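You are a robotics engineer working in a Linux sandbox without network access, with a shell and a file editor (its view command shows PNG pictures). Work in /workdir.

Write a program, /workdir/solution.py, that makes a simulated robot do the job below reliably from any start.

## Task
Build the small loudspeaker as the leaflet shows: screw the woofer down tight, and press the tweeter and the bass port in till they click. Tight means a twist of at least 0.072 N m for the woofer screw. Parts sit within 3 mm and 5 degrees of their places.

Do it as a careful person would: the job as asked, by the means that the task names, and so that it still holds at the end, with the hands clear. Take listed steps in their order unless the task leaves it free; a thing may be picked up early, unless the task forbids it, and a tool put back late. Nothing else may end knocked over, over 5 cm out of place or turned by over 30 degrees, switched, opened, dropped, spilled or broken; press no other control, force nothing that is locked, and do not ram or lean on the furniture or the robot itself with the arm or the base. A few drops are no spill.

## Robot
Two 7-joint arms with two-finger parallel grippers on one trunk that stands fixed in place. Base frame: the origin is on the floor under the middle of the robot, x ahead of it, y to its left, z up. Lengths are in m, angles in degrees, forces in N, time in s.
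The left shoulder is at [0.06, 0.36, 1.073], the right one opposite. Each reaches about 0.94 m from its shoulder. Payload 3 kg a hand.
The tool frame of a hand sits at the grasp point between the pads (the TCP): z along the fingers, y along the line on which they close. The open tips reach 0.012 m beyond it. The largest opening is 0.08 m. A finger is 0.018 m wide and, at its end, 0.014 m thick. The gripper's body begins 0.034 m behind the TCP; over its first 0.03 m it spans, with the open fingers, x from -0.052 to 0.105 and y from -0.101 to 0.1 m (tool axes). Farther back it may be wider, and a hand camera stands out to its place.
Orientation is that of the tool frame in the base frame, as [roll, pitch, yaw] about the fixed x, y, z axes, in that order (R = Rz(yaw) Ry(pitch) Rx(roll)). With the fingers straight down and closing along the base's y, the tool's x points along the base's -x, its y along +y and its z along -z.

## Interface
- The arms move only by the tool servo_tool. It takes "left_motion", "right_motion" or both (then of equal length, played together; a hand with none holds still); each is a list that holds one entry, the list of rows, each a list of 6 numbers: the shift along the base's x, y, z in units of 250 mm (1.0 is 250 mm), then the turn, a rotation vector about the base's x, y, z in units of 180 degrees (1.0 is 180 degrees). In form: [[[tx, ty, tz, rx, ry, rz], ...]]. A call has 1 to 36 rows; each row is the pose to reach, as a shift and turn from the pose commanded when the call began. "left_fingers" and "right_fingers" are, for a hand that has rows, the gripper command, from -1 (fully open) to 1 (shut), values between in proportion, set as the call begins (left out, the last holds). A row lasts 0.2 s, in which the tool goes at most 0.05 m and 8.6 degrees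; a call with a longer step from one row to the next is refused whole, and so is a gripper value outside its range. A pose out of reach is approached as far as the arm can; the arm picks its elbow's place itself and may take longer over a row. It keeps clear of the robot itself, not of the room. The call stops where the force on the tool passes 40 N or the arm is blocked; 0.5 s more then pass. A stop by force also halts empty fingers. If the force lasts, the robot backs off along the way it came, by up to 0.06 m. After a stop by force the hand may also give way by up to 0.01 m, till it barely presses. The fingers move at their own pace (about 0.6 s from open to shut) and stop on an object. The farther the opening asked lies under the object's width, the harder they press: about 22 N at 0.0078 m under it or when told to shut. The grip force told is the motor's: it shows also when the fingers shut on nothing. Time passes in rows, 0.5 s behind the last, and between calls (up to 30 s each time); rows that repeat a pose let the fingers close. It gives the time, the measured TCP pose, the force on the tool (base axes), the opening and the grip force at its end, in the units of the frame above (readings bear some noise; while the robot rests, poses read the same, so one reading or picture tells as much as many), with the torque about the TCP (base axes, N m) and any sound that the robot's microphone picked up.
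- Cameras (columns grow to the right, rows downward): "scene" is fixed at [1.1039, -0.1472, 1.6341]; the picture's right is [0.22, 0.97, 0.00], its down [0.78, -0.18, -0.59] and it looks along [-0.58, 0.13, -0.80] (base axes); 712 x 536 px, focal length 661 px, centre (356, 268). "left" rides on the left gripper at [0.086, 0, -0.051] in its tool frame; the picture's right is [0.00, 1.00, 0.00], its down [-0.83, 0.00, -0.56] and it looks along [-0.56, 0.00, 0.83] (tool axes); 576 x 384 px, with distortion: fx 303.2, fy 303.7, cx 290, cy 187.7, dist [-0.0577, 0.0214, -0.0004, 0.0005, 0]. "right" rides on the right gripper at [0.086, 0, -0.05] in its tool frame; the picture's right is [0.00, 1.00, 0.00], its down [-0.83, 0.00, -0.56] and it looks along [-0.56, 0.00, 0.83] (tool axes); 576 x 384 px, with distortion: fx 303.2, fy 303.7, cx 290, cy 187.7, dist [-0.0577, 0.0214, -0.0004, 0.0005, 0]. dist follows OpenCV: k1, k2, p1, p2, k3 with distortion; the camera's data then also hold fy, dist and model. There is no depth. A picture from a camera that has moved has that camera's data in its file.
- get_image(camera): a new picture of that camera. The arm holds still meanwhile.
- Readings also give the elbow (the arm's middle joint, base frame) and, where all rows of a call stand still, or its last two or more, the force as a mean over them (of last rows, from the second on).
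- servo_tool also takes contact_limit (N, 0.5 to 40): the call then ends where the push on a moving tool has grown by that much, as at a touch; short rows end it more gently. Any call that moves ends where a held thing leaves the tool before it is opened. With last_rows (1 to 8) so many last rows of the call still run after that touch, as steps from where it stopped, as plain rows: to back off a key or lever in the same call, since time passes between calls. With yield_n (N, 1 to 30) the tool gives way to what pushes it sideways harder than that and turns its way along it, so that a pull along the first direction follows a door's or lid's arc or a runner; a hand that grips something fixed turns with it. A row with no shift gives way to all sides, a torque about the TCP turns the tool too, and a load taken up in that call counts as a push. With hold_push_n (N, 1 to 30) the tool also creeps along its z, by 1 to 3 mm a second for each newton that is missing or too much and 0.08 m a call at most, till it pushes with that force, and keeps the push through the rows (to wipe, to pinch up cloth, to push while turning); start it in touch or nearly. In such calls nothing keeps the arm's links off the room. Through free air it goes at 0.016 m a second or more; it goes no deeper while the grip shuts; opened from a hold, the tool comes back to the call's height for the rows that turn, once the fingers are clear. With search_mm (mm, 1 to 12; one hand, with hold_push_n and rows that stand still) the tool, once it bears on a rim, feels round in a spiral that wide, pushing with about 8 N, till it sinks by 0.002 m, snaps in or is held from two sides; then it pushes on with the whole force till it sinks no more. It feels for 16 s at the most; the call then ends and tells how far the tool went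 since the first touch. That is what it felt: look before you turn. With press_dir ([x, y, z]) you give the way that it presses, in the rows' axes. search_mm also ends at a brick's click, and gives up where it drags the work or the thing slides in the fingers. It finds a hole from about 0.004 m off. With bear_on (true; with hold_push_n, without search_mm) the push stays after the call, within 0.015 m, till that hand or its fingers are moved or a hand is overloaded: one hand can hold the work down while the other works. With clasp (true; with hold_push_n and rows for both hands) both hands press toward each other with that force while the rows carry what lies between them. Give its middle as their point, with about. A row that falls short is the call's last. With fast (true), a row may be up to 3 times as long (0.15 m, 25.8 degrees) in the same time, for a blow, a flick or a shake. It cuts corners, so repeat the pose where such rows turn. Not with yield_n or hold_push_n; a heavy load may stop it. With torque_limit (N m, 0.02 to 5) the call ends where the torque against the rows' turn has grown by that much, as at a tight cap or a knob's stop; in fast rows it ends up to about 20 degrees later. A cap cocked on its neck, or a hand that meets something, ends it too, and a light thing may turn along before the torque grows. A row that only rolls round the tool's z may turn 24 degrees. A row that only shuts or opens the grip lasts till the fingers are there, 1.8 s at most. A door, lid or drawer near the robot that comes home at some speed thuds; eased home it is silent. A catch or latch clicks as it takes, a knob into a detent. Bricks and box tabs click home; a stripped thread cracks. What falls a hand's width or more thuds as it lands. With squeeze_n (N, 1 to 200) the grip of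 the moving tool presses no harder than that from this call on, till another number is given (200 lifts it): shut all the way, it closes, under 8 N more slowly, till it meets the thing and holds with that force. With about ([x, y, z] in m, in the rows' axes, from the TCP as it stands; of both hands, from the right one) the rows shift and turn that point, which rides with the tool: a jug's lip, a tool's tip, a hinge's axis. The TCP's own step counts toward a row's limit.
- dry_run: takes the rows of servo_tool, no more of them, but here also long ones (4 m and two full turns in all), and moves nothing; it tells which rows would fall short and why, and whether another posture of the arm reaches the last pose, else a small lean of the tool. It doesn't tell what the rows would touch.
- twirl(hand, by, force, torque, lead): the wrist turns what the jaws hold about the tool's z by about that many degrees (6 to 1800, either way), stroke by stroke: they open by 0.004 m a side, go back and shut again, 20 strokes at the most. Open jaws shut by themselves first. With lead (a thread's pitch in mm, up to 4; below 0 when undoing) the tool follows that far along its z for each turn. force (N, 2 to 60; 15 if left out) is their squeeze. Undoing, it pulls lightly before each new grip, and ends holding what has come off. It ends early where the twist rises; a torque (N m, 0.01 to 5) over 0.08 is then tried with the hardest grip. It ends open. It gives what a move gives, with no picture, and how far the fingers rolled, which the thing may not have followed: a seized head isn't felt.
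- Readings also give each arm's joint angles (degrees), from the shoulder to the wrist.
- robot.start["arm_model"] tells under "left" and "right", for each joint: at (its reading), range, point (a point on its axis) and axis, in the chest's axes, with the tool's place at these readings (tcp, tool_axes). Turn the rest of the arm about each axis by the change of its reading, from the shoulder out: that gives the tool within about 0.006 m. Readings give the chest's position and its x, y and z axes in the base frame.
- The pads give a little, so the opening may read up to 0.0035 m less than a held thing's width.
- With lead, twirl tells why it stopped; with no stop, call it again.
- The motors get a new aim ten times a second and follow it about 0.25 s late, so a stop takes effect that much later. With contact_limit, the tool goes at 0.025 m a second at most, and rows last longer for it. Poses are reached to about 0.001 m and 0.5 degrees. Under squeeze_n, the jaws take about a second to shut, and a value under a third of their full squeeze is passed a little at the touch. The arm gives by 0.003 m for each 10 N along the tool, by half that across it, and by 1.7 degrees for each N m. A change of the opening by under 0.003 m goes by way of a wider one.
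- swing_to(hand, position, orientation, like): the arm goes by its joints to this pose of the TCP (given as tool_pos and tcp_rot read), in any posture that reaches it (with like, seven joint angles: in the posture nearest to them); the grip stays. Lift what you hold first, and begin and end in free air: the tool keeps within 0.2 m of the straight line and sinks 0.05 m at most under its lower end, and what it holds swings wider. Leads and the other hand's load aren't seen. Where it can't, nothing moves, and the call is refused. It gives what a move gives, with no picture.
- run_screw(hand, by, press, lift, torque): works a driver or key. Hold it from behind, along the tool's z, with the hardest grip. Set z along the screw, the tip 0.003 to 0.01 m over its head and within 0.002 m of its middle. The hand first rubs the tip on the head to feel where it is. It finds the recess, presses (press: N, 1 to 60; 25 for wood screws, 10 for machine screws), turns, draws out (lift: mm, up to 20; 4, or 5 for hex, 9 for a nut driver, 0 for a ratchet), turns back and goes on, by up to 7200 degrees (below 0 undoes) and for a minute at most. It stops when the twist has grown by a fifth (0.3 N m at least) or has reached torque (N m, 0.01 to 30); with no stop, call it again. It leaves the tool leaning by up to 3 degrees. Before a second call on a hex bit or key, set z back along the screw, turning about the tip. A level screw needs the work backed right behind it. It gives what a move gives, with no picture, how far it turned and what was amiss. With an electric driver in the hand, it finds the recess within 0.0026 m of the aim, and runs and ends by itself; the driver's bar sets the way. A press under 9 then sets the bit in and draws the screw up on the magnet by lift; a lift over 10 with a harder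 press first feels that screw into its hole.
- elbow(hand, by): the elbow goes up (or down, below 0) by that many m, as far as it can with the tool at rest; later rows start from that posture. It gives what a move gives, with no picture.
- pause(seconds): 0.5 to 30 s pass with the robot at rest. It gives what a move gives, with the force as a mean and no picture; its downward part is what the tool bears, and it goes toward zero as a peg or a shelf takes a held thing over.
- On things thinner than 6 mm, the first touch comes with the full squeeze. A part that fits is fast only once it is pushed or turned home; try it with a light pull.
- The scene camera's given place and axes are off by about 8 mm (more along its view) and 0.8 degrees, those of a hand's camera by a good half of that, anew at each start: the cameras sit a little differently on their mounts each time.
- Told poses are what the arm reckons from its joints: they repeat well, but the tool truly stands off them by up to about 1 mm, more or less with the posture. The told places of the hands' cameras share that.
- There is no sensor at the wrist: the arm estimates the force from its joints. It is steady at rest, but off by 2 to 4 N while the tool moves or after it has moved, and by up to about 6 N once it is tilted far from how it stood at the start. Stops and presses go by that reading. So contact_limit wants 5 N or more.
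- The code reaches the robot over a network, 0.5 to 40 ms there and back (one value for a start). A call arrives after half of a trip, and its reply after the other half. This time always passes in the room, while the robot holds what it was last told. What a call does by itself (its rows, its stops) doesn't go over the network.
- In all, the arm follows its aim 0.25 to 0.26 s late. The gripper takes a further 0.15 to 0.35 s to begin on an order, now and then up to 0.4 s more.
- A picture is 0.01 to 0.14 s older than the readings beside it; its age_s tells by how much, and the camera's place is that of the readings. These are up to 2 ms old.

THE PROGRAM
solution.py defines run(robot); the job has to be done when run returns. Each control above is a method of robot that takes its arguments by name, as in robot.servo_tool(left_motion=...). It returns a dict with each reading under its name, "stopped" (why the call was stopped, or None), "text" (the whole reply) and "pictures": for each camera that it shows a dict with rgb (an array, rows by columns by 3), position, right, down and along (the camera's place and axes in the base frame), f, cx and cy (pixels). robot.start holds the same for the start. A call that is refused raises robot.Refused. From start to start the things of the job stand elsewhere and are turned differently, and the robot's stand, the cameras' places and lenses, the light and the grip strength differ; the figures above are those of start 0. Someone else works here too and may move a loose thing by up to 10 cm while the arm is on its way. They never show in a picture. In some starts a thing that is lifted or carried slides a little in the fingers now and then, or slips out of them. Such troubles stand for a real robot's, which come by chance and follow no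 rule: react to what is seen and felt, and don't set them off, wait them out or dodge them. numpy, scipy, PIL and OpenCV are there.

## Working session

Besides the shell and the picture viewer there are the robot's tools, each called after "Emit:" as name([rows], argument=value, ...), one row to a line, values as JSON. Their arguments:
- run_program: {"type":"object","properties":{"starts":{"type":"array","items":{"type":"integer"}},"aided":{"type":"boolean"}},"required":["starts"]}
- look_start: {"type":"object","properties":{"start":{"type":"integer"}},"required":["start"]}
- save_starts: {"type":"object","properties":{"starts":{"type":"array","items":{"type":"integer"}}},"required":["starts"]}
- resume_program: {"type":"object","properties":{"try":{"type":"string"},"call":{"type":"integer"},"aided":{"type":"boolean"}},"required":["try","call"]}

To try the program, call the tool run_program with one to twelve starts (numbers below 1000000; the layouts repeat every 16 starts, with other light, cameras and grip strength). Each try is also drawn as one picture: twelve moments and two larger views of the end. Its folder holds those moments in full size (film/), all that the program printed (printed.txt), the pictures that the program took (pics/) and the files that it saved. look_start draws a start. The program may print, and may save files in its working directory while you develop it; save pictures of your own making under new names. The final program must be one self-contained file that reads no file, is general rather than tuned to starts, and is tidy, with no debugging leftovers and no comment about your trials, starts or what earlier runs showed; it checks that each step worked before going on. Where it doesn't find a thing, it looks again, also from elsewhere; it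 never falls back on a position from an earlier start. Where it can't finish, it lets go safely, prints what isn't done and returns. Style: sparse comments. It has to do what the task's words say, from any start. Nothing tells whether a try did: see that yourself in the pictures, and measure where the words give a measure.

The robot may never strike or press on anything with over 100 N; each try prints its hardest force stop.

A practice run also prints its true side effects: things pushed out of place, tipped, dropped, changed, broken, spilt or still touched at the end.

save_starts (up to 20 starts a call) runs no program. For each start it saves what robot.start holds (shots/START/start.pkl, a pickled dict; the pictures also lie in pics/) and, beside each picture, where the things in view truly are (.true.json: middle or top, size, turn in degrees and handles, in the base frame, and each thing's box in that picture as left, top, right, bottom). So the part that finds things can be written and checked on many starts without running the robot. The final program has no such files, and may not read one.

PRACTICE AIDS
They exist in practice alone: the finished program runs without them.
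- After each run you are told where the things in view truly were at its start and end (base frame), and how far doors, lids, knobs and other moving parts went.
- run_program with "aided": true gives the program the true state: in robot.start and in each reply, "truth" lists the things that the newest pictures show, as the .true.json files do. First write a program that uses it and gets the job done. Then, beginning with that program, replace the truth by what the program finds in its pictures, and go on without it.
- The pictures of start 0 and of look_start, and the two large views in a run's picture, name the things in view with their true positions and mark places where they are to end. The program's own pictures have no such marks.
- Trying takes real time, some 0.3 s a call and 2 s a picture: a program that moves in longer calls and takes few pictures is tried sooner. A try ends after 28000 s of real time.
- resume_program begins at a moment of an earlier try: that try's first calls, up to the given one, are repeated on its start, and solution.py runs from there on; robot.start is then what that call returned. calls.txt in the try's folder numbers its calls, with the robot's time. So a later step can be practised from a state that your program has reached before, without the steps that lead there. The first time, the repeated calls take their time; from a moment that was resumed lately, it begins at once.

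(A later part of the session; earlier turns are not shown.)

```bash
cd /workdir; sed -n 1,420p src/f_job.py
```

```text
# ---------------------------------------------------------------- moving and looking round

# Where a camera stands beside the cabinet, and the hand's yaw and pitch there.
LOOKOUTS = ((-0.14, 0.11, 15, 15), (0.02, 0.17, 90, 20), (0.14, 0.13, 150, 35), (0.20, 0.02, 180, 42))


class Looker:
    def __init__(self, robot):
        self.robot = robot
        self.readings = dict(robot.start)
        self.arms = [Arm(robot, side, self.readings) for side in ('right', 'left')]
        self.bench = Bench()
        self.calibrated = False
        self.tried = set()
        self.failures = 0

    def held(self):
        return [arm.held.kind for arm in self.arms if arm.held]

    def travel(self, arm, goal, opening=None):
        for other in self.arms:
            if other is not arm:
                self.park(other)
        self.go(arm, goal, opening)

    def go(self, arm, goal, opening=None):
        try:
            self.follow_route(arm, goal, opening)
        except NoWay:
            arm.retreat(self.bench.all('wall'))
            self.follow_route(arm, goal, opening)

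    def follow_route(self, arm, goal, opening):
        balls = arm.balls() if opening is None else np.vstack([arm.balls(), hand_balls(opening)])
        corners = route(arm, arm.unwound(goal), balls, self.bench.obstacles() + [self.bench.table])
        if corners[0][2] > arm.pose[2] + MM:
            arm.move(corners[0], step=0.02)
        arm.move(*corners[1:], step=0.025 if arm.held else 0.04, opening=opening)

    def park(self, arm):
        if length(arm.pose[:3] - arm.home[:3]) > 0.02:
            self.go(arm, arm.home)
            if abs(arm.joints[2]) > np.radians(10):
                arm.swing_home()

    def view_among(self, arms, poses, costs, watch=None):
        """A view from the best of the poses that can be got to; none if there is no such pose."""
        balls = np.vstack([arm.balls() for arm in arms]) + [0, 0, 0, 0.01]
        for arm, pose in choose(arms, poses, costs, balls, self.bench.obstacles(), [self.bench.table], watch, 0 * UP, 3):
            with suppress(NoWay):
                self.travel(arm, pose)
                return [arm.view(masked=True)]
        return []

    def view_about(self, arm, target, distance, yaw, pitch):
        changes = grid(range(-30, 31, 10), range(-10, 11, 5), (0, 0.04, 0.08))
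        poses = shifted(viewing(target, distance, yaw + changes[:, 0], pitch + changes[:, 1]), UP * changes[:, 2:])
        return self.view_among([arm], poses, length(changes / [15, 10, 0.03]))

    def close_views(self, point, pitch=5):
        """Two views of a point on top of something, from close by and from different sides."""
        arms, views = [arm for arm in self.arms if not arm.held], []
        distances, yaws, pitches = grid((0.125, 0.15, 0.18, 0.22, 0.27), range(0, 360, 20), range(-25, 36, 10)).T
        poses = viewing(point, distances, yaws, pitches)
        costs = (distances - 0.125) / 0.02 + ((pitches - pitch) / 20) ** 2
        for _ in range(2):
            views += self.view_among(arms, poses, costs, point + UP * 6 * MM)
            if views:
                arms = [arm for arm in arms if arm.mount is views[0].mount]
                costs = costs + 8 * np.maximum(0, np.cos(np.radians(yaws - arms[0].pose[3])) + 0.5)
        if views:
            self.bench.align(views)
        return views

    def survey(self):
        """Views of the whole table; after each failure they are taken from other places."""
        wider, aside = ((1, 0), (1.3, 0.04), (0.75, -0.05))[self.failures % 3]
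        views = self.view_about(self.arms[0], [0.46, aside - 0.02, 1.22], 0, 0, 20)
        if not views:
            raise NoWay('no way to look at the table')
        if not self.bench.things:
            self.bench.things.append(self.bench.find_cabinet(views))
        middle = self.bench.one('cabinet').p * [1, 1, 0]
        for arm in self.arms:
            for x, y, yaw, pitch in LOOKOUTS:
                eye = middle + [x * min(wider, 1.1), y * arm.sign * wider, 1.14]
                views += self.view_about(arm, eye, 0, -arm.sign * yaw, pitch)
        return views

    def calibrate(self, views):
        """Finds how each camera sits on its hand; adds the views taken for that."""
        own = {arm: [view for view in views if view.mount is arm.mount] for arm in self.arms}
        for arm in self.arms:
            fit_mount(arm.mount, self.bench.one('cabinet'), own[arm], [], 12)
        self.bench.map_large(views, self.held())
        cabinet = self.bench.one('cabinet')
        for arm in self.arms[::-1]:
            for yaw, pitch in ((170, 25), (90, -5), (0, 25), (-40, 0)):
                own[arm] += self.view_about(arm, cabinet.world([0, 0, 0.1]), 0.17, -arm.sign * yaw, pitch)
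            for reach in (6, 2):
                fit_mount(arm.mount, cabinet, own[arm], self.bench.others(cabinet), reach)
        self.calibrated = True
        return sum(own.values(), [])

    def look_round(self):
        bench, views = self.bench, self.survey()
        if not self.calibrated:
            views = self.calibrate(views)
        before = bench.things
        bench.map_large(views, self.held())
        bench.map_parts(views, before, self.held(), SURE + 0.15 * max(0, self.failures - 1))
        self.clear_doubts()

    def clear_doubts(self):
        """Looks closely at seats that may be filled and at what may be a part; faint screws are taken only for want of better."""
        bench, fits = self.bench, []

        def adopt(least):
            for share, thing in ranked(fits):
                if share > least and bench.lacking(thing.kind, self.held()) and thing not in bench.things \
                        and (share > FAIR or thing.kind == 'screw'):
                    bench.things.append(thing)

        for seat in SEATS:
            if seat in self.tried - bench.filled and bench.lacking(seat.kind, self.held()):
                views = self.close_views(bench.one('cabinet').world(seat.at(seat.mouth - seat.foot[2])))
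                bench.check_seat(seat, views)
                if views and seat not in bench.filled:
                    fits += bench.search_near(bench.rider(seat), views)
        while bench.doubts:
            adopt(FAIR)
            share, doubt = bench.doubts[0]
            if bench.lacking(doubt.kind, self.held()):
                views = self.close_views(np.r_[centre(doubt)[:2], doubt.bounds()[1][2]])
                if views:
                    fits += bench.search_near(doubt, views)
                elif stands(doubt):
                    fits.append((share - 0.05, doubt))
            bench.doubts.pop(0)
        adopt(FAINT)


# ---------------------------------------------------------------- handling

def displacement(thing, home):
    """How far a thing is out of place, as a share of what is allowed."""
    return max(length(thing.p - home.p) / 0.05, abs((thing.yaw - home.yaw + 90) % 180 - 90) / 30)


class Handler(Looker):
    def __init__(self, robot):
        super().__init__(robot)
        self.homes = {}

    def ways_to_take(self, thing, things=None, count=1, grip=None):
        grip = grip or grip_for(thing)
        things = self.bench.obstacles(thing) if things is None else [other for other in things if other is not thing]
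        poses, costs = grasps(thing, grip)
        costs = costs + min(self.failures, 2) * (1 + np.cos(np.radians(poses[:, 3] + 137 * self.failures)))
        grounds = [other for other in things if other.kind in ('cabinet', 'woofer') and thing.p[2] > TABLE + 0.08]
        return choose(self.arms, poses, costs, hand_balls(grip.opening * MM), [t for t in things if t not in grounds],
                      grounds + [self.bench.table], thing.world(np.array(grip.point) * MM) + UP * 0.01 * (not thing.upright),
                      count=count)

    def ways_to_drag(self, base, goal):
        train, ways = self.bench.train(base), []
        handle, goal, things = train[-1], self.bench.slid(base, goal)[-1], self.bench.obstacles(*train)
        hand = hand_balls(grip_for(handle).opening * MM)
        for arm, pose in self.ways_to_take(handle, count=20):
            end = arm.unwound(placings(handle.within(pose[:3], axes(pose)), pose, goal.p, [goal.yaw])[0])
            way = between(pose, end)
            if abs(end[3] - pose[3]) < 90 and np.isfinite(arm.strain(way, things)).all() \
                    and clearance(posed(hand, way), things).min() > 2 * SAFE:
                ways.append((arm, pose))
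                if len(ways) > 2:
                    break
        return ways

    def approach(self, thing, ways, grip):
        for arm, pose in ways:
            with suppress(NoWay):
                self.travel(arm, shifted(pose, HOVER), grip.opening * MM)
                return arm, pose
        raise NoWay('no way to take the %s' % thing.kind)

    def grasp(self, thing, grip, find_ways):
        point = np.array(grip.point) * MM
        for _ in range(3):
            arm, pose = self.approach(thing, find_ways(), grip)
            before = thing.world(point)
            self.bench.locate([arm.view()], thing)
            shift = thing.world(point) - before
            if length(shift) < 3.5 * MM:
                break
        else:
            raise Trouble('the %s does not keep still' % thing.kind)
        goal = pose[:3] + shift
        if arm.feel(goal + UP * 6 * MM - arm.pose[:3], 4 * MM, 9):
            arm.feel(goal - arm.pose[:3], 4 * MM, 9)
        if arm.pose[2] - goal[2] > 1.8 * MM:
            raise Trouble('something is in the way at the %s' % thing.kind)
        arm.fingers(0)
        if not max(grip.width - 4.5, 1) < arm.opening / MM < (grip.width or grip.opening) + 2:
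            arm.fingers(grip.opening * MM)
            raise Trouble('the fingers missed the %s' % thing.kind)
        arm.held = thing.within(*arm.frame)
        arm.held.p[1] -= arm.held.world(point)[1]
        arm.pinch = arm.held.world(point)
        return arm

    def take(self, thing, grip=None):
        grip = grip or grip_for(thing)
        arm = self.grasp(thing, grip, lambda: self.ways_to_take(thing, count=6, grip=grip))
        self.bench.things.remove(thing)
        if thing.kind != 'screw' and grip.width:
            arm.see_gripped(arm.view(), self.bench.others())
        return arm

    def release(self, arm):
        thing, arm.held = arm.load, None
        arm.fingers(min(0.08, arm.opening + 0.011))
        arm.rise(0.03, 0.01)
        return thing

    def choose_release(self, arm, poses, costs):
        """The best of some poses in which the fingers have room to open, if any."""
        balls = hand_balls(min(0.08, arm.opening + 0.011)) - [0, 0, 0, 2.5 * MM]
        table = replace(self.bench.table, p=self.bench.table.p - UP * 2.5 * MM)
        return [pose for _, pose in choose([arm], poses, costs, balls, self.bench.obstacles(), [table])]

    def way_to_place(self, arm, base, spots, yaws, lifts=(0,)):
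        """Which spot of a base suits the held thing, at which of the yaws, and how far above it the hand must let go."""
        for lift, (number, spot) in itertools.product(lifts, enumerate(spots)):
            poses = placings(arm.held, arm.pose, base.world(spot) + UP * lift, np.add(yaws, base.yaw))
            # A screw shows best with the dark woofer behind it.
            inward = -axes(poses)[:, :, 0] @ base.R[:, :2] @ spot[:2] / 0.03 * (arm.held.kind == 'screw')
            for pose in self.choose_release(arm, poses, 1.5 + inward):
                return number, arm.held.carried(pose[:3], axes(pose)).yaw - base.yaw, lift
        raise NoWay('no way to place the %s' % arm.held.kind)

    def aim(self, arm, base, spot, yaw):
        """Holds a thing upright over a spot of a base, looking at both from close by."""
        for looks in range(4):
            pose = arm.unwound(placings(arm.held, arm.pose, base.world(spot) + UP * 0.014, [base.yaw + yaw])[0])
            off = max(length(pose[:3] - arm.pose[:3]) / (4 * MM), length(turn_between(arm.frame[1], axes(pose))) / 4)
            if looks and off < 1 + looks // 3:
                return arm.move(pose)
            if looks < 3:
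                self.travel(arm, pose)
                view = arm.view()
                self.bench.locate([view], base, arm.load)
                arm.see_held(view, self.bench.others())
        raise Trouble('could not line up the %s' % arm.held.kind)

    def still_upright(self, arm):
        """A screw that catches on its hole may tip in the fingers instead of stopping the hand."""
        if arm.held.kind == 'screw':
            arm.see_held(arm.view(), self.bench.others())
        return arm.load.upright

    def insert(self, arm, base, mouth, yaw, depth):
        """Lowers the foot of the held thing that deep into a hole of a base."""
        cross = np.array([(0, 1), (0, -1), (1, 0), (-1, 0)])
        for x, y in ((0, 0), *cross * 1.2, *SQUARE * 1.3, *cross * 2.5):
            self.aim(arm, base, mouth, yaw)
            rim = base.world(mouth)
            arm.sink(rim + turn(arm.pose[3]) @ [x * MM, y * MM, 2 * MM])
            if arm.feel(UP * (rim[2] - min(depth, 6 * MM) - arm.load.p[2])):
                if depth > 7 * MM:
                    arm.feel(UP * (rim[2] - depth - arm.load.p[2]), 3 * MM)
                if arm.load.p[2] < rim[2] - depth + min(depth / 3, 8 * MM) and self.still_upright(arm):
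                    return
            arm.rise(rim[2] + 0.014 - arm.load.p[2])
        raise Trouble('the %s did not go in' % arm.held.kind)

    def free_spots(self, thing, things, keep_free=None, gap=0.015):
        """Places on the table for a thing, nearest first, out of the way of other things and of some balls."""
        reach = range(-450, 451, 15)
        moves = grid(reach, reach, (0,)) * MM
        for move in moves[np.argsort(length(moves), kind='stable')]:
            goal = replace(thing, p=thing.p + move)
            if self.bench.room(goal.p[None]) > 0.035:
                outline = goal.outline()
                if clearance(outline, things, 2 * gap) > gap and self.bench.room(outline[::4]) > 0.015 \
                        and (keep_free is None or clearance(keep_free, [goal]) > 0.015):
                    yield goal

    def handy_spot(self, thing, things, keep_free=None):
        """The nearest free place from which a thing can be taken again."""
        spots = itertools.islice(self.free_spots(thing, things, keep_free), 40)
        return next((spot for spot in spots if self.ways_to_take(spot, things)), None)

    def roomy_spots(self, thing, things):
        """Some free places for a thing, those with much room round them first."""
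        for gap in (0.06, 0.035, 0.015):
            yield from itertools.islice(self.free_spots(thing, things, gap=gap), 0, 120, 6)

    def set_down(self, arm, goals):
        """Sets the held part on the table, as upright as the hand can, at the first of some places that suits."""
        poses = np.vstack([placings(arm.held, arm.pose, 0 * UP, range(0, 360, 15)),
                           grid((0,), (0,), (0,), range(0, 360, 15), range(-40, 51, 5), (0,))])
        points = arm.held.surface() @ axes(poses).transpose(0, 2, 1)
        low, high = points.min(1), points.max(1)
        tilts = np.degrees(np.arccos(np.clip(axes(poses)[:, 2] @ arm.held.R[:, 2], -1, 1)))
        for goal in goals:
            poses[:, :3] = goal.p - np.c_[(low + high)[:, :2] / 2, low[:, 2]]
            for pose in self.choose_release(arm, poses, tilts):
                return self.put_down(arm, pose)
        raise NoWay('no way to set the %s down' % arm.held.kind)

    def put_down(self, arm, pose):
        self.travel(arm, shifted(pose, UP * 0.015))
        arm.feel(-UP * 0.0155, 2 * MM)
        held, width, thing = arm.held, arm.opening, self.release(arm)
        if thing.upright:
            thing = Thing(thing.kind, np.r_[thing.p[:2], TABLE], turn(thing.yaw))
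        try:
            self.bench.locate([arm.view()], thing)
        except Trouble:
            arm.take_back(held, width)
            raise
        self.bench.things.append(thing)

    def lay_out(self, thing):
        """Shifts a fallen part to where it can be taken properly; tells whether there was a way to."""
        grip = LOOSE_GRIPS.get(thing.kind)
        if thing.upright or not grip or not self.ways_to_take(thing, grip=grip):
            return False
        arm = self.take(thing, grip)
        # Closing the fingers has turned it square to them.
        skew = (arm.pose[3] - heading(thing) + 90) % 180 - 90
        arm.held = spun(arm.load, skew - 90 * round(skew / 110)).within(*arm.frame)
        thing, things = arm.load, self.bench.obstacles()
        thing.p[2] += TABLE - thing.surface()[:, 2].min()
        for spot in self.roomy_spots(thing, things):
            for angle in (0, 30, -30, 60, -60, 90, -90, 135, -135, 180):
                goal = spun(spot, angle)
                pose = arm.pose + [0, 0, 0, angle, 0, 0]
                pose[:3] = goal.p - axes(pose) @ arm.held.p
                if self.ways_to_take(goal, things):
                    for pose in self.choose_release(arm, shifted(pose, UP * MM)[None], np.zeros(1)):
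                        self.put_down(arm, shifted(pose, -UP * MM))
                        return True
        raise NoWay('no free place for the %s' % thing.kind)

    def drag(self, base, goal):
        """Slides the cabinet along by the wall of a hole, or the stand by the driver in it."""
        train = self.bench.train(base)
        arm = self.grasp(train[-1], grip_for(train[-1]), lambda: self.ways_to_drag(base, goal))
        end = self.bench.slid(base, goal)[-1]
        try:
            arm.move(arm.unwound(placings(arm.held, arm.pose, end.p, [end.yaw])[0]), step=4 * MM)
        finally:
            end = self.release(arm) if arm.held else end
            for thing in train:
                thing.p, thing.R = np.r_[end.p[:2], thing.p[2]], turn(thing.yaw + end.yaw - train[-1].yaw)
        self.bench.locate([arm.view()], base)

    def reaches(self, target, grip, fixed):
        """Balls of hand and arm in the ways to take a thing that only the fixed things leave, and their costs."""
        poses, costs = grasps(target, grip)
        hands = posed(hand_balls(grip.opening * MM)[::4], poses)
        usable = np.flatnonzero((clearance(hands, fixed) > SAFE + 3 * MM) & (clearance(hands, [self.bench.table]) > MM))
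        usable = usable[::len(usable) // 600 + 1]
        bodies, totals = [np.zeros((0, hands.shape[1] + 9, 4))], [np.zeros(0)]
        for arm in self.arms if len(usable) else ():
            own = arm.unwound(poses[usable])
            total = costs[usable] + arm.strain(own, fixed)
            body = np.hstack([hands[usable], arm.chain.balls(arm.chain.solve(own, arm.joints, arm.pose)[0])])
            bodies.append(body[np.isfinite(total)])
            totals.append(total[np.isfinite(total)])
        return np.vstack(bodies), np.concatenate(totals)

    def room_plans(self, target, grip, base, loose):
        """Ways to get at a thing: their cost, where a heavy base goes, what else must go and what must stay free."""
        bench = self.bench
        fixed = bench.obstacles(target, *loose, *bench.train(base))
        bodies, costs = self.reaches(target, grip, fixed)
        if not len(costs):
            return
        in_way = np.array([clearance(bodies, [thing]) < SAFE + 3 * MM for thing in loose], bool).reshape(-1, len(costs))
        reach, angles = range(-90, 91, 15), (0, -12, 12, -24, 24) if base.kind == 'cabinet' else (0,)
        for move in grid(reach, reach, angles) if base.kind == 'stand' or TWEETER not in bench.filled else np.zeros((1, 3)):
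            steps = [Thing(base.kind, base.p + [x * MM, y * MM, 0], turn(angle) @ base.R)
                     for x, y, angle in np.outer(np.linspace(0.2, 1, 6), move)]
            swept = np.vstack([step.outline() for step in steps])
            hit, cost = in_way, np.where(in_way.any(0), costs, np.inf)
            if move.any():
                # Once the driving has begun, nothing heavy is moved so far that it would have to go back.
                if bench.fast and displacement(steps[-1], self.homes.get(base.kind, base)) > 0.85:
                    continue
                if clearance(swept, fixed + [target]) < 0.01 or bench.room(steps[-1].outline()[::4]) < 0.003:
                    continue
                hit = in_way | np.array([clearance(swept, [thing]) < 0.012 for thing in loose], bool)[:, None]
                cost = costs + 2 + length(move * [1, 1, 3]) / 40
            cost = cost + 1.5 * hit.sum(0)
            cost[clearance(bodies, bench.slid(base, steps[-1])) < SAFE + 6 * MM] = np.inf
            for i in np.argsort(cost)[:1 if move.any() else 30:3]:
                if np.isfinite(cost[i]):
                    movers = [thing for thing, gone in zip(loose, hit[:, i]) if gone]
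                    yield cost[i], base, steps[-1] if move.any() else base, movers, np.vstack([bodies[i], swept])

    def make_room(self, target, grip):
        """Moves what keeps the hands from a thing; tells whether there was a way to."""
        bench = self.bench
        loose = [thing for thing in bench.things if thing.kind in ('port', 'tweeter')
                 and thing is not target and thing.upright and self.ways_to_take(thing)]
        plans = [sorted(self.room_plans(target, grip, base, loose), key=lambda plan: plan[0])[:25]
                 for base in bench.things if base.kind in HEAVY and bench.train(base)[-1].kind in GRIPS]
        for _, base, place, movers, keep_free in sorted(sum(plans, []), key=lambda plan: plan[0]):
            things, goals = bench.obstacles(*movers, *bench.train(base)) + bench.slid(base, place), []
            for thing in movers:
                goals.append(self.handy_spot(thing, things + bench.slid(base, base), keep_free))
                if goals[-1] is None:
                    break
                things.append(goals[-1])
            else:
                if self.ways_to_take(target, things, grip=grip) \
```

```bash
cd /workdir; sed -n 420,700p src/f_job.py
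```

```text
                if self.ways_to_take(target, things, grip=grip) \
                        and (movers if place is base else self.ways_to_drag(base, place)):
                    for thing, goal in zip(movers, goals):
                        self.set_down(self.take(thing), [goal])
                    if place is not base:
                        self.homes.setdefault(base.kind, replace(base))
                        self.drag(base, place)
                    return True
        return False


# ---------------------------------------------------------------- the job

class Job(Handler):
    def __init__(self, robot):
        super().__init__(robot)
        self.mapped = self.checked = False
        self.checks = 0
        self.notes = []

    def fetch(self, kind):
        """The arm that holds a thing of a kind, which it takes if need be."""
        for arm in self.arms:
            if arm.held and arm.held.kind == kind:
                return arm
        self.empty_hands()
        for _ in range(4):
            things = self.bench.all(kind) or [self.bench.one(kind)]
            efforts = [effort(ways[0][1][None])[0] if ways else np.inf for ways in map(self.ways_to_take, things)]
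            if min(efforts) < np.inf:
                thing = things[np.argmin(efforts)]
                if kind == 'driver' and thing.upright:
                    self.homes[kind] = replace(thing)
                return self.take(thing)
            aims = [(thing, grip_for(thing)) for thing in things] + [
                (thing, LOOSE_GRIPS[kind]) for thing in things if kind in LOOSE_GRIPS and not thing.upright]
            if not any(map(self.lay_out, things)) and not any(itertools.starmap(self.make_room, aims)):
                break
        for thing in things:
            if kind == 'screw' and thing.upright and self.ways_to_take(thing, grip=SKEW_GRIP):
                return self.take(thing, SKEW_GRIP)
        raise NoWay('no room to take the %s' % kind)

    def empty_hands(self):
        for arm in self.arms:
            if arm.held and arm.held.kind == 'driver':
                self.stow_driver()
            elif arm.held:
                things = self.bench.obstacles()
                spots = self.roomy_spots(Thing(arm.held.kind, np.r_[arm.load.p[:2], TABLE]), things)
                self.set_down(arm, (spot for spot in spots if self.ways_to_take(spot, things)))

    def comb(self, arm):
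        """Turns a screw that lies across the fingers along them, by drawing its shaft over the cabinet's edge."""
        cabinet, way = self.bench.one('cabinet'), np.sign(arm.lean)
        side, along, slant, height = grid((0, 180), (-85, -48, 0, 48, 85), (20, 28, 36), (12, 13)).T
        pitch = arm.lean - way * slant
        poses = np.c_[np.zeros((len(side), 3)), cabinet.yaw + side + 90 * (1 + way), pitch, 0 * side]
        outward = np.outer(np.cos(np.radians(side)), cabinet.R[:, 0])
        beyond = height * np.tan(np.radians(np.minimum(way * pitch, 30))) - 2
        poses[:, :3] = cabinet.world(np.c_[0 * side, along, 100 + height] * MM) + outward * (55 - beyond[:, None]) * MM
        poses[:, :3] -= axes(poses) @ arm.pinch
        things = [thing for thing in self.bench.obstacles() if thing is not cabinet]
        for _, end in choose([arm], poses, slant / 20 + height, hand_balls(arm.opening), things, [cabinet], count=4):
            with suppress(NoWay):
                start = shifted(end, turn(end[3])[:, 0] * way * -0.026)
                self.travel(arm, start)
                before = cabinet.p
                self.bench.locate([arm.view()], cabinet, arm.load)
                arm.servo(between(start, shifted(end, cabinet.p - before), 1.2 * MM), contact_limit=20)
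                arm.rise(0.02)
                arm.held = pitched(arm.held, arm.lean - end[4] + np.clip(end[4], -30, 30), (arm.pinch, np.eye(3)))
                return arm.see_held(arm.view(), self.bench.others())

    def gauge_beside(self, arm, seat, yaw):
        cabinet = self.bench.one('cabinet')
        for outward in ((1.42, 1, 0), (1, 1.42, 0)):
            spot = seat.at() * outward + UP * 0.1
            if self.choose_release(arm, placings(arm.held, arm.pose, cabinet.world(spot), [cabinet.yaw + yaw]), np.zeros(1)):
                self.aim(arm, cabinet, spot, yaw)
                return arm.gauge(cabinet.world(spot))

    def fit(self, seats):
        """Sets a part into one of the seats."""
        bench, kind = self.bench, seats[0].kind
        arm, cabinet = self.fetch(kind), bench.one('cabinet')
        if kind == 'screw' and 46 < abs(arm.lean) < 100:
            self.comb(arm)
        seats = sorted(seats, key=lambda seat: length(cabinet.world(seat.at()) - arm.pose[:3]))
        yaws = range(0, 360, {'woofer': 90, 'screw': 8}.get(kind, 15))
        lifts = np.arange(2, 8.5) if kind == 'screw' else np.arange(0, 20, 2)
        try:
            number, yaw, lift = self.way_to_place(arm, cabinet, [seat.at(seat.proud) for seat in seats], yaws, lifts * MM)
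        except NoWay:
            self.empty_hands()
            raise
        seat = seats[number]
        if kind == 'screw':
            self.gauge_beside(arm, seat, yaw)
        self.tried.add(seat)
        clicks = arm.clicks
        self.insert(arm, cabinet, seat.at(seat.mouth - seat.foot[2]), yaw, seat.depth - (lift or -MM))
        held, width = arm.held, arm.opening
        self.release(arm)
        view = arm.view()
        bench.locate([view], cabinet, bench.rider(seat))
        bench.check_seat(seat, [view])
        if seat not in bench.filled:
            arm.take_back(held, width)
            raise Trouble('the %s is not in its place' % kind)
        if seat in (TWEETER, PORT) and arm.clicks > clicks:
            bench.fast.add(seat)

    def press_home(self, seat):
        cabinet = self.bench.one('cabinet')
        self.empty_hands()
        top = seat.at(SOLIDS[seat.kind][-1].surface()[:, 2].max() / MM)
        poses = np.array([[*cabinet.world(top + UP * 0.015), cabinet.yaw + yaw, 0, 0] for yaw in (-90, 90)])
        arms = sorted(self.arms, key=lambda arm: length(arm.pose[:3] - poses[0, :3]))
        ways = [way for arm in arms for way in choose([arm], poses, np.zeros(2), hand_balls(0.022),
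                                                      self.bench.obstacles(seat), [self.bench.table])]
        if not ways:
            raise NoWay('no way to press the %s' % seat.kind)
        arm, pose = ways[0]
        self.travel(arm, shifted(pose, UP * 0.017), 0.022)
        self.bench.locate([arm.view()], cabinet)
        clicks = arm.clicks
        arm.feel(cabinet.world(top + UP * 0.017) - arm.pose[:3], 3 * MM)
        for _ in range(12):
            if arm.clicks > clicks or arm.read('wrist_force')[2] > 28 \
                    or arm.servo(np.linspace(arm.pose, shifted(arm.pose, -UP * 1.5 * MM), 4)[1:]):
                break
        arm.rise(0.03)
        if arm.clicks == clicks:
            self.bench.filled.discard(seat)
            raise Trouble('the %s did not click' % seat.kind)
        self.bench.fast.add(seat)

    def run_down(self, arm, head):
        """Leans the driver on a screw, which starts it, and follows till it stalls; tells whether it did."""
        arm.sink(head + UP * 2 * MM)
        arm.feel(-UP * 10 * MM, limit=6)
        top, stops, loaded = arm.pose[2], [], False
        for _ in range(12):
            feed = np.outer(np.arange(1, 31), -UP) * (0.09 if loaded else 0.11) * MM
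            loaded = not arm.servo([shifted(arm.pose, by) for by in feed], contact_limit=10 if loaded else 16)
            sunk = head[2] - arm.load.p[2]
            if sunk > 0.013:
                break
            if not loaded:
                deep = top - arm.pose[2] > 3.2 * MM or sunk > 5.7 * MM
                stops.append((sunk, deep))
                if deep and len(stops) > 1 and stops[-2][1] and sunk - stops[-2][0] < 0.7 * MM:
                    return True
                if len(stops) > 3 and sunk - stops[-4][0] < 0.7 * MM:
                    break
        return False

    def drive(self, seat):
        arm = self.fetch('driver')
        if arm.held.R[2, 2] > -0.96:
            return self.stow_driver()
        cabinet, head = self.bench.one('cabinet'), seat.at(seat.proud + 20)
        yaw = self.way_to_place(arm, cabinet, [head], range(0, 360, 15))[1]
        for _ in range(2):
            self.aim(arm, cabinet, head, yaw)
            stalled = self.run_down(arm, cabinet.world(head))
            arm.rise(0.028)
            if stalled:
                self.bench.fast.add(seat)
                self.checked = False
                return
        self.bench.filled.discard(seat)
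        raise Trouble('the driver did not take the screw')

    def stow_driver(self):
        arm, stand = self.fetch('driver'), self.bench.one('stand')
        home = self.homes.get('driver', stand).yaw - stand.yaw
        for turns in ((0,), (-20, -10, 10, 20), range(0, 360, 15)):
            with suppress(NoWay):
                yaw = self.way_to_place(arm, stand, [HOLSTER], np.add(turns, home))[1]
                break
        else:
            raise NoWay('no way to put the driver back')
        self.insert(arm, stand, UP * 0.07, yaw, 0.07 - HOLSTER[2])
        driver = Thing('driver', stand.world(HOLSTER), turn(self.release(arm).yaw))
        self.bench.things.append(driver)
        self.bench.locate([arm.view()], driver)

    def check_screws(self):
        """Looks at the heads from the side; one that stands proud is to be driven again."""
        bench = self.bench
        views = self.close_views(bench.one('cabinet').world([0, 0, 0.112]), pitch=-15)
        proud = set()
        for seat in SCREWS:
            share, screw = bench.in_seat(seat, views)
            if share > LIKELY and screw.p[2] - bench.rider(seat).p[2] > 1.2 * MM:
                proud.add(seat)
        self.checks += 1
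        if self.checks < 3:
            bench.fast -= proud
        elif proud:
            self.notes.append('a screw still looks proud of the woofer')
        self.checked = True

    def astray(self, kind):
        return kind in self.homes and not self.bench.fast and any(
            displacement(thing, self.homes[kind]) > 0.6 for thing in self.bench.all(kind))

    def put_back(self, kind):
        base, home = self.bench.one(kind), self.homes[kind]
        if self.failures > 2:
            self.notes.append('the %s is not back in its place' % self.homes.pop(kind).kind)
            return
        if kind == 'stand':
            home.R = base.R
        self.empty_hands()
        self.drag(base, home)

    def steps(self):
        """What is left to do, in order: (words, action) pairs."""
        filled, fast = self.bench.filled, self.bench.fast
        empty = [seat for seat in SCREWS if seat not in filled]
        loose = [seat for seat in SCREWS if seat not in fast]
        stowed = any(driver.upright for driver in self.bench.all('driver'))
        steps = [
            (WOOFER not in filled, 'set the woofer in', lambda: self.fit([WOOFER])),
            (empty, 'put the screws in', lambda: self.fit(empty)),
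            (self.astray('cabinet'), 'put the cabinet back', lambda: self.put_back('cabinet')),
            (self.astray('stand'), "put the driver's stand back", lambda: self.put_back('stand')),
            (loose, 'drive the screws', lambda: self.drive(loose[0])),
            (not stowed, 'put the driver back', self.stow_driver),
            (not self.checked, 'check the screws', self.check_screws),
            (TWEETER not in filled, 'set the tweeter in', lambda: self.fit([TWEETER])),
            (TWEETER not in fast, 'press the tweeter home', lambda: self.press_home(TWEETER)),
            (PORT not in filled, 'set the bass port in', lambda: self.fit([PORT])),
            (PORT not in fast, 'press the bass port home', lambda: self.press_home(PORT)),
        ]
        return [(words, action) for due, words, action in steps if due]

    def attempt(self, action, *arguments):
        try:
            action(*arguments)
            return True
        except Exception as trouble:
            print('Setback: %s.' % trouble)
            return False

    def advance(self):
        if not self.mapped:
            self.look_round()
            self.mapped = True
        if self.failures > 2:
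            self.empty_hands()
        for _, action in self.steps()[:1]:
            action()

    def let_go(self, arm):
        if arm.held:
            arm.feel(UP * (TABLE - arm.load.bounds()[0][2]), 0.01)
            self.release(arm)

    def build(self):
        for _ in range(60):
            if not self.steps() or self.failures > 6:
                break
            self.mapped = self.attempt(self.advance)
            self.failures = 0 if self.mapped else self.failures + 1
        self.attempt(self.empty_hands)
        for arm in self.arms:
            self.attempt(self.let_go, arm)
        for arm in sorted(self.arms, key=lambda arm: arm.pose[2]):
            self.attempt(self.park, arm)
        undone = [words for words, _ in self.steps()] + self.notes
        print('Not done: %s.' % '; '.join(undone) if undone else 'The loudspeaker is built.')


def run(robot):
    Job(robot).build()
```

```bash
cd /workdir; cat src/d2_fitting.py src/d3_search.py
```

```text
# ---------------------------------------------------------------- fitting models to pictures

REACH = np.arange(-12, 13)
SURE, FAIR, LIKELY, FAINT = 0.45, 0.35, 0.28, 0.23


class View:
    """A picture of a hand's camera; mount is the shared estimate of how that camera sits off its told place."""

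    def __init__(self, picture, mount, fingers):
        self.mount, self.fingers = mount, fingers
        self.told = np.array(picture['position'], float)
        self.told_axes = Rotation.from_matrix(np.array([picture[key] for key in ('right', 'down', 'along')]).T)
        self.focal = np.array([picture['f'], picture.get('fy', picture['f'])])
        self.middle = np.array([picture['cx'], picture['cy']])
        self.lens = picture.get('dist', np.zeros(5))
        self.rgb = cv2.GaussianBlur(picture['rgb'].astype(np.float32), (0, 0), 0.7)
        self.grey = self.rgb.mean(2)
        self.size = np.array(self.grey.shape[::-1])
        self.level = cv2.GaussianBlur(self.grey, (0, 0), 4) + 10
        self.slopes = np.dstack([cv2.Scharr(channel, -1, *way) / 32 for way in ((1, 0), (0, 1))
                                 for channel in (self.grey, self.rgb[..., 0] - self.rgb[..., 2])])
        speck = cv2.cornerMinEigenVal(np.log(self.grey + 10), 5)
        warmth = (self.rgb[..., 0] - self.rgb[..., 2]) / (self.grey + 20)
        self.tones = np.dstack([np.log(self.grey + 10), warmth, np.sqrt(speck.clip(0))])
        self.settle()

    def settle(self):
        self.eye = self.told + self.told_axes.apply(self.mount[:3])
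        self.axes = (self.told_axes * Rotation.from_rotvec(self.mount[3:])).as_matrix()

    def pixels(self, points):
        x, y, z = np.moveaxis((points - self.eye) @ self.axes, -1, 0)
        x, y = x / z.clip(MM), y / z.clip(MM)
        r = np.minimum(x * x + y * y, 4)
        k1, k2, p1, p2, k3 = self.lens
        scale = 1 + r * (k1 + r * (k2 + r * k3)) + 2 * p1 * y + 2 * p2 * x
        return np.stack([x * scale + p2 * r, y * scale + p1 * r], -1) * self.focal + self.middle

    def shows(self, pixels, margin=3):
        return ((pixels > margin) & (pixels < self.size - 1 - margin)).all(-1)

    def mask(self, things, level=TABLE):
        """Nil where the fingers show, or parts of the things that rise above a level; one elsewhere."""
        mask = np.ones(self.grey.shape, np.float32)
        for thing in things + self.fingers:
            for solid in SOLIDS[thing.kind]:
                points = thing.world(solid.surface())
                points = points[((points - self.eye) @ self.axes)[:, 2] > 0.25 * length(points - self.eye)]
                if len(points) and points[:, 2].max() > level + 4 * MM:
                    cv2.fillConvexPoly(mask, cv2.convexHull(np.int32(self.pixels(points).round())), 0)
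        return cv2.erode(mask, np.ones((7, 7)))

    def cast(self, things, rays):
        """Depth, paint and a number for the face that each ray meets first."""
        depths, paints, faces = np.full(len(rays), np.inf), np.full(len(rays), GREY), np.full(len(rays), -1)
        for number, thing in enumerate(things + self.fingers):
            look = LOOKS[thing.kind]
            to = centre(thing) - self.eye
            near = np.flatnonzero(to @ to - (rays @ to) ** 2 < look.radius ** 2)
            if len(near):
                depth, face = look.cast((self.eye - thing.p) @ thing.R, rays[near] @ thing.R)
                first = depth < depths[near]
                near, face = near[first], face[first]
                depths[near], paints[near], faces[near] = depth[first], look.paints[face], face + 100 * number
        return depths, paints, faces


def sample(image, pixels):
    return cv2.remap(image, pixels.astype(np.float32), None, cv2.INTER_LINEAR)


class Edges:
    """The edges that a thing should show in a view, among other things."""

    def __init__(self, view, thing, others, every=1):
        points, ways = LOOKS[thing.kind].contours((view.eye - thing.p) @ thing.R)
        points, ways = thing.world(points[::every]), ways[::every] @ thing.R.T
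        keep = view.shows(view.pixels(points))
        points, ways = points[keep], ways[keep]
        far = length(points - view.eye)
        rays = (points - view.eye) / far[:, None]
        aside = np.cross(ways, rays)
        aside /= length(aside)[:, None]
        depths, paints, faces = (part.reshape(2, -1) for part in view.cast(
            [thing, *others], np.vstack([rays - 4e-4 * aside, rays + 4e-4 * aside])))
        metal = (paints == METAL).any(0)
        contrast = (COLOURS[paints[1]] - COLOURS[paints[0]]) * [1, 1.5]
        keep = (np.where(metal, faces[0] != faces[1], length(contrast) > 0.2) & (paints != FINGER).all(0)
                & (np.abs(depths.min(0) - far) < 4 * MM))
        self.view, self.points, self.metal = view, points[keep], metal[keep]
        self.contrast = contrast[keep] / length(contrast[keep])[:, None].clip(1e-9)
        self.at = view.pixels(self.points)
        self.rates = (view.pixels(self.points[:, None] + 1e-5 * np.eye(3)) - self.at[:, None]) / 1e-5
        across = np.einsum('nk,nkj->nj', ways[keep], self.rates)[:, ::-1] * [1, -1]
        sign = np.sign(np.einsum('nk,nkj,nj->n', aside[keep], self.rates, across))
        self.across = across * (sign / length(across))[:, None]

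    def __len__(self):
        return len(self.points)

    def answers(self, pixels):
        """How clearly the picture shows each edge at some pixels (edges, pixels, 2)."""
        slopes = sample(self.view.slopes, pixels) / sample(self.view.level, self.at[:, None]).clip(10)[..., None]
        u, v = self.across.T[..., None, None].astype(np.float32)
        across, along = slopes[..., :2] * u + slopes[..., 2:] * v, slopes[..., :2] * v - slopes[..., 2:] * u
        contrast = np.where(self.metal[:, None], [1, 0], self.contrast)[:, None]
        across, along = (across * contrast).sum(2), (along * contrast).sum(2)
        return np.where(self.metal[:, None], np.abs(across), across) - 0.7 * np.abs(along)

    def peaks(self):
        """Where (px) and how clearly the picture has edges like these nearby."""
        answers = self.answers(self.at[:, None] + REACH[:, None] * self.across[:, None])
        before, at, after = answers[:, :-2], answers[:, 1:-1], answers[:, 2:]
        peak = (at > before) & (at >= after)
        return REACH[1:-1] + peak * 0.5 * (after - before) / (2 * at - before - after).clip(1e-9), peak * clearness(at)

    def pulls(self, p, R):
        """Pixels that the edges move for a shift along and a turn about the axes of a frame, and for a swelling."""
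        pull = np.einsum('nkj,nj->nk', self.rates, self.across)
        return np.c_[pull @ R, np.cross(self.points - p, pull) @ R, ((self.points - p) * pull).sum(1)]


def clearness(answers):
    square = answers.clip(0) ** 2
    return square / (square + 0.04 ** 2)


def settle(pulls, offsets, strengths, spread, start, widths):
    """The change that best lays edges on their peaks, given its expected spread round start; and each edge's match."""
    change = np.zeros(len(spread))
    scaled = pulls * spread
    for width in widths:
        shares = strengths * np.exp(-0.5 * ((offsets - (pulls @ change)[:, None]) / width) ** 2)
        shares /= shares.sum(1, keepdims=True) + 0.1
        weights = 0.2 / max(width, 1) ** 2
        change = start + spread * np.linalg.solve(
            scaled.T @ (scaled * shares.sum(1)[:, None]) * weights + np.eye(len(spread)),
            scaled.T @ (shares * (offsets - (pulls @ start)[:, None])).sum(1) * weights)
    return change, (strengths * np.exp(-0.5 * (offsets - (pulls @ change)[:, None]) ** 2)).max(1)


def nudged(thing, change, p, R):
    spin = Rotation.from_rotvec(R @ change[3:]).as_matrix()
    return Thing(thing.kind, p + R @ change[:3] + spin @ (thing.p - p), spin @ thing.R)


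def spread_of(*mm_and_degrees):
    return np.array(mm_and_degrees) * np.repeat([MM, np.pi / 180], 3)


def refine(thing, views, others, spread, frame=None, width=3):
    """The pose near a thing's that fits the views best, and the share of its edges that show there.

    Its size is left a little free, since the model's own errors would else be taken for distance."""
    look = LOOKS[thing.kind]
    p, R = frame or (centre(thing), np.eye(3))
    total = np.zeros(6)
    for widths in (np.geomspace(width, 1.2, 8), np.geomspace(1.5, 0.8, 4)):
        edges = [each for each in (Edges(view, nudged(thing, total, p, R), others) for view in views) if len(each)]
        if not edges:
            return 0.0, thing
        offsets, strengths = np.concatenate([each.peaks() for each in edges], 1)
        change, match = settle(np.vstack([each.pulls(p + R @ total[:3], R) for each in edges]), offsets, strengths,
                               np.r_[spread, 0.4 * MM / look.radius], np.r_[-total, 0], widths)
        total += change[:6]
    return match.sum() / (len(match) + 10), nudged(thing, total, p, R)


def slide(thing, views, others, changes, frame=None, every=1):
    """The best of some small changes of a thing's pose, and the share of its edges that show there."""
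    p, R = frame or (thing.p, np.eye(3))
    total, count = np.zeros(len(changes)), 10
    for view in views:
        edges = Edges(view, thing, others, every)
        if len(edges):
            moves = np.concatenate([np.tile(R.T, (len(edges), 1, 1)), np.cross(R.T, (edges.points - p)[:, None])], 1)
            total += clearness(edges.answers(edges.at[:, None] + changes @ (moves @ edges.rates))).sum(0)
            count += len(edges)
    return total.max() / count, nudged(thing, changes[total.argmax()], p, R)


def changes_of(x=(0,), y=(0,), z=(0,), roll=(0,), pitch=(0,), yaw=(0,)):
    return spread_of(1, 1, 1, 1, 1, 1) * grid(x, y, z, roll, pitch, yaw)


def span(reach, step=1.0):
    return np.arange(-round(reach / step), round(reach / step) + 1) * step


def best(fits, margin=0.0):
    """The best of some (share, thing) pairs; the first has a lead."""
    fits = list(fits)
    return fits[np.argmax([share + margin * (i == 0) for i, (share, _) in enumerate(fits)])]


def track(thing, views, others, spread, changes, frame=None):
    """Fits a thing where it is expected, or after one of the changes if that is clearly better."""
    starts = thing, slide(thing, views, others, changes, frame, 1 + len(LOOKS[thing.kind].edges) // 300)[1]
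    return best([refine(start, views, others, spread, frame) for start in starts], 0.06)


def pitched(thing, angle, frame):
    return nudged(thing, spread_of(0, 0, 0, 0, angle, 0), *frame)


def refit(thing, views, others, frame):
    """Fits a held thing anew; frame is the tool's, moved to where the pads pinch it."""
    step = np.degrees(0.6 * MM / max(length(thing.p - frame[0]), 0.02))
    spread = spread_of(1, 0.5, 2, 2, 2, 1)
    changes = changes_of(z=range(-2, 6), roll=span(4 * step, step), pitch=span(max(6 * step, 4), step))
    fit = track(thing, views, others, spread, changes, frame)
    if fit[0] > (SURE if thing.kind == 'driver' else 0.55):
        return fit
    changes = changes_of(x=span(4.5, 1.5), z=np.arange(-3, 13, 1.5), pitch=span(5, 2 * step))
    return best([fit] + [track(pitched(thing, angle, frame), views, others, spread, changes, frame)
                         for angle in span(30, 10)], 0.1)


def refit_screw(screw, views, others, frame):
    """A screw has few edges, so every tilt is tried; it counts less the farther it is from the last."""
    shifts = dict(y=span(0.5, 0.5), z=np.arange(-3, 6, 0.4))
    starts = [screw, slide(screw, views, others, changes_of(**shifts), frame)[1]] + [
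        slide(pitched(screw, angle, frame), views, others, changes_of(roll=span(12, 3), **shifts), frame)[1]
        for angle in span(90, 6)]
    fits = [refine(start, views, others, spread_of(0.4, 0.4, 0.5, 1, 1, 1), frame, 2) for start in starts]
    return max(fits, key=lambda fit: fit[0] - min(0.006 * length(turn_between(screw.R, fit[1].R)), 0.1)
               - 0.01 * length(fit[1].within(screw.p, screw.R).p) / MM)


def fit_mount(mount, cabinet, views, others, reach):
    """Fits a camera's mount to its views of the cabinet, which may be off by reach (mm)."""
    spread = np.r_[spread_of(20, 20, 0, 0, 0, 5), spread_of(4, 4, 8, 0.5, 0.5, 0.5)]
    start = np.r_[np.zeros(6), -mount]
    shifts = changes_of(span(reach, reach / 4), span(reach, reach / 4), span(reach, reach / 2))
    rows, misses = [np.eye(12)], [np.zeros(12)]
    for view in views:
        view.settle()
        seen = slide(cabinet, [view], others, shifts, every=3)[1]
        share, seen = refine(seen, [view], others, spread_of(5, 5, 5, 0.5, 0.5, 2))
        if share > SURE:
            edges = Edges(view, seen, others)
            miss = ((edges.at - view.pixels(cabinet.world((edges.points - seen.p) @ seen.R))) * edges.across).sum(1)
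            pulls = np.c_[edges.pulls(cabinet.p, np.eye(3))[:, :6], -edges.pulls(view.eye, view.axes)[:, :6]]
            rows.append(0.15 * pulls * spread)
            misses.append(0.15 * (miss - pulls @ start))
    mount += (start + spread * np.linalg.lstsq(np.vstack(rows), np.concatenate(misses), rcond=None)[0])[6:]
    for view in views:
        view.settle()


# ---------------------------------------------------------------- searching the table

CELL = 2 * MM
FIELD = np.stack(np.meshgrid(np.arange(0.24, 1.06, CELL), np.arange(-0.3, 0.6, CELL), indexing='ij'), -1)
TONES = np.c_[np.log(COLOURS[:, 0] + 0.05), 2 * COLOURS[:, 1] / (COLOURS[:, 0] + 0.1)]


@dataclass
class Rest:
    """A way to lie still: the height (mm) that shows best from above, the turn after which it looks the same,
    its tilt and its spin about its own axis."""
    height: float
    period: float = 360
    tilt: float = 0
    spin: float = 0


RESTS = {
    'cabinet': [Rest(100, 180)], 'leaflet': [Rest(0, 360, 60, 90)], 'stand': [Rest(70, 180)], 'rack': [Rest(27, 180)],
    'block': [Rest(24, 180), Rest(36, 180, 90, 90)], 'hand driver': [Rest(22, 360, 90)],
    'driver': [Rest(42, 360, 90, spin) for spin in (0, 180, -90)],
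    'woofer': [Rest(38, 90), Rest(35, 360, 66), Rest(14, 90, 180)],
    'port': [Rest(60, 1), Rest(22, 360, 85), Rest(30, 1, 180)],
    'tweeter': [Rest(22, 1), Rest(24, 360, 68), Rest(14, 1, 180)],
    'screw': [Rest(18, 1), Rest(4, 360, 81), Rest(4, 1, 180)],
}


def level_at(height):
    return np.insert(FIELD, 2, height, axis=2)


def overhead(views, masks, height):
    """The views' mean tones on a level plane, against the table's and without what the masks hide; and where seen."""
    points = level_at(height)
    total, count = 0, 0
    for view, mask in zip(views, masks):
        pixels = view.pixels(points)
        free = sample(mask, pixels)[..., None] * view.shows(pixels)[..., None]
        total, count = total + free * sample(view.tones, pixels), count + free
    tones = (total / count.clip(0.5))[count[..., 0] >= count.max() / 3]
    table = np.median(tones[tones[:, 1] <= np.percentile(tones[:, 1], 30)], 0)
    return np.float32((total - table * count) / (count + 0.3)), count[..., 0] > 0.5


def table_top(views, things):
    """Two opposite corners of the table, as far as it shows bare."""
    picture, seen = overhead(views, [view.mask(things) for view in views], TABLE)
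    bright, warm, speck = np.moveaxis(picture, -1, 0)
    bare = seen & (np.abs(bright) < 0.3) & (np.abs(warm) < 0.04) & (speck < 0.003)
    points = FIELD[cv2.morphologyEx(np.uint8(bare), cv2.MORPH_OPEN, np.ones((7, 7))) > 0]
    if len(points) < 3000:
        raise Trouble('the table is not in sight')
    return np.percentile(points, [0.1, 99.9], axis=0)


def contrasts(tones):
    return np.tanh((tones - cv2.GaussianBlur(tones, (0, 0), 4)) * np.float32([5, 8]))


def from_above(thing, height):
    """Contrasts of a thing seen from above, round its centre, as far as they lie near a height."""
    look = LOOKS[thing.kind]
    steps = span(look.radius + 6 * CELL, CELL)
    eye = centre(thing) + UP * 5
    depths, faces = look.cast((eye - thing.p) @ thing.R, (grid(steps, steps, (-5,)) + 1e-7) @ thing.R)
    hit = np.isfinite(depths).reshape(len(steps), -1)
    tones = (TONES[look.paints[faces]] - TONES[GREY]).reshape(*hit.shape, 2) * hit[..., None]
    sharp = np.abs(eye[2] - 5 * depths - height).reshape(hit.shape) < 0.04
    return contrasts(np.float32(tones)) * cv2.dilate(np.uint8(sharp), np.ones((11, 11)))[..., None]


def summits(score, count):
    tops = np.argwhere((score >= cv2.dilate(score, np.ones((13, 13)))) & (score > 0))
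    return [tuple(top) for top in tops[np.argsort(-score[tuple(tops.T)])[:count]]]


def seeds(kind, rest, views, masks, level, region, count):
    """Poses in a region of the field where it looks most like a thing at rest on a level."""
    model = Thing(kind, np.zeros(3), turn(0, rest.tilt) @ turn(rest.spin))
    model.p[2] = level - model.world(LOOKS[kind].edges[:, :3])[:, 2].min() * (kind != 'leaflet')
    template = from_above(model, level + rest.height * MM)
    picture = overhead(views, masks, level + rest.height * MM)[0]
    size = len(template)
    yaws = np.arange(0, rest.period, min(15, 900 / size))
    if kind == 'screw':
        scores = (cv2.GaussianBlur(picture[..., 2], (0, 0), 1) - 1.5 * cv2.GaussianBlur(picture[..., 2], (0, 0), 9))[None]
    else:
        picture = contrasts(picture[..., :2])
        turned = [cv2.warpAffine(template, cv2.getRotationMatrix2D((size // 2,) * 2, yaw, 1), (size, size)) for yaw in yaws]
        scores = np.array([sum(cv2.filter2D(picture[..., i], -1, each[..., i], borderType=cv2.BORDER_CONSTANT)
                               for i in (0, 1)) for each in turned])
    for top in summits(scores.max(0) * region, count):
        R = turn(yaws[scores[:, top[0], top[1]].argmax()])
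        yield model.carried(np.r_[FIELD[top], 0] - R @ centre(model) * [1, 1, 0], R)


def spun(thing, angle):
    return nudged(thing, spread_of(0, 0, 0, 0, 0, angle), centre(thing), np.eye(3))


def near(thing, views, others, reach, angles=(0,)):
    """The best fit within reach (mm) of a thing that rests, turned by one of the angles: (share, thing)."""
    steps = span(reach, max(1, reach / 10))
    every = 1 + len(LOOKS[thing.kind].edges) // 150
    thing = best(slide(spun(thing, angle), views, others, changes_of(steps, steps), every=every) for angle in angles)[1]
    fit = refine(thing, views, others, spread_of(3, 3, 0, 0, 0, 5))
    if thing.kind in GRIPS and not thing.upright:
        fit = best([fit, refine(fit[1], views, others, spread_of(3, 3, 3, 8, 8, 8), width=5)], 0.06)
    return fit


def weighed(fit, views, known):
    """A fit counts less where little of the thing shows, and not at all inside another thing."""
    share, thing = fit
    seen = sum(len(Edges(view, thing, known)) for view in views)
    apart = clearance(as_balls(thing.surface()), known) > -(3.5 if thing.kind in GRIPS else 10) * MM
    return share * apart * seen / (seen + 50), thing


def stands(thing):
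    return thing.upright and thing.p[2] < TABLE + 0.01


def ranked(fits):
    """The fits that do not overlap better ones, best first."""
    fits = sorted(fits, key=lambda fit: -fit[0] - 0.06 * stands(fit[1]))
    centres = [centre(thing) for _, thing in fits]
    return [(share, thing) for i, (share, thing) in enumerate(fits)
            if all(length(centres[i] - other) > LOOKS[thing.kind].radius for other in centres[:i])]


def search(kind, views, known, level, region, count=1, fits=()):
    """Adds fits of a kind of thing, resting in any way on a level, till so many are good."""
    masks = [view.mask(known, level) for view in views]
    for rest in RESTS[kind]:
        fits = ranked(fits)
        if sum(share > SURE - 0.1 * (kind == 'screw' and stands(thing)) for share, thing in fits) >= count:
            break
        angles = (-3, 0, 3) if rest.period > 1 else (0,)
        if rest.tilt and rest.period > 1 and LOOKS[kind].radius < 0.06:
            angles = range(0, 360, 15)
        reach = 40 if kind == 'leaflet' else 10 if rest.tilt else 6
        fits += [weighed(near(seed, views, known, reach, angles), views, known)
                 for seed in seeds(kind, rest, views, masks, level, region, 2 + 3 * count)]
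    return ranked(fits)
```

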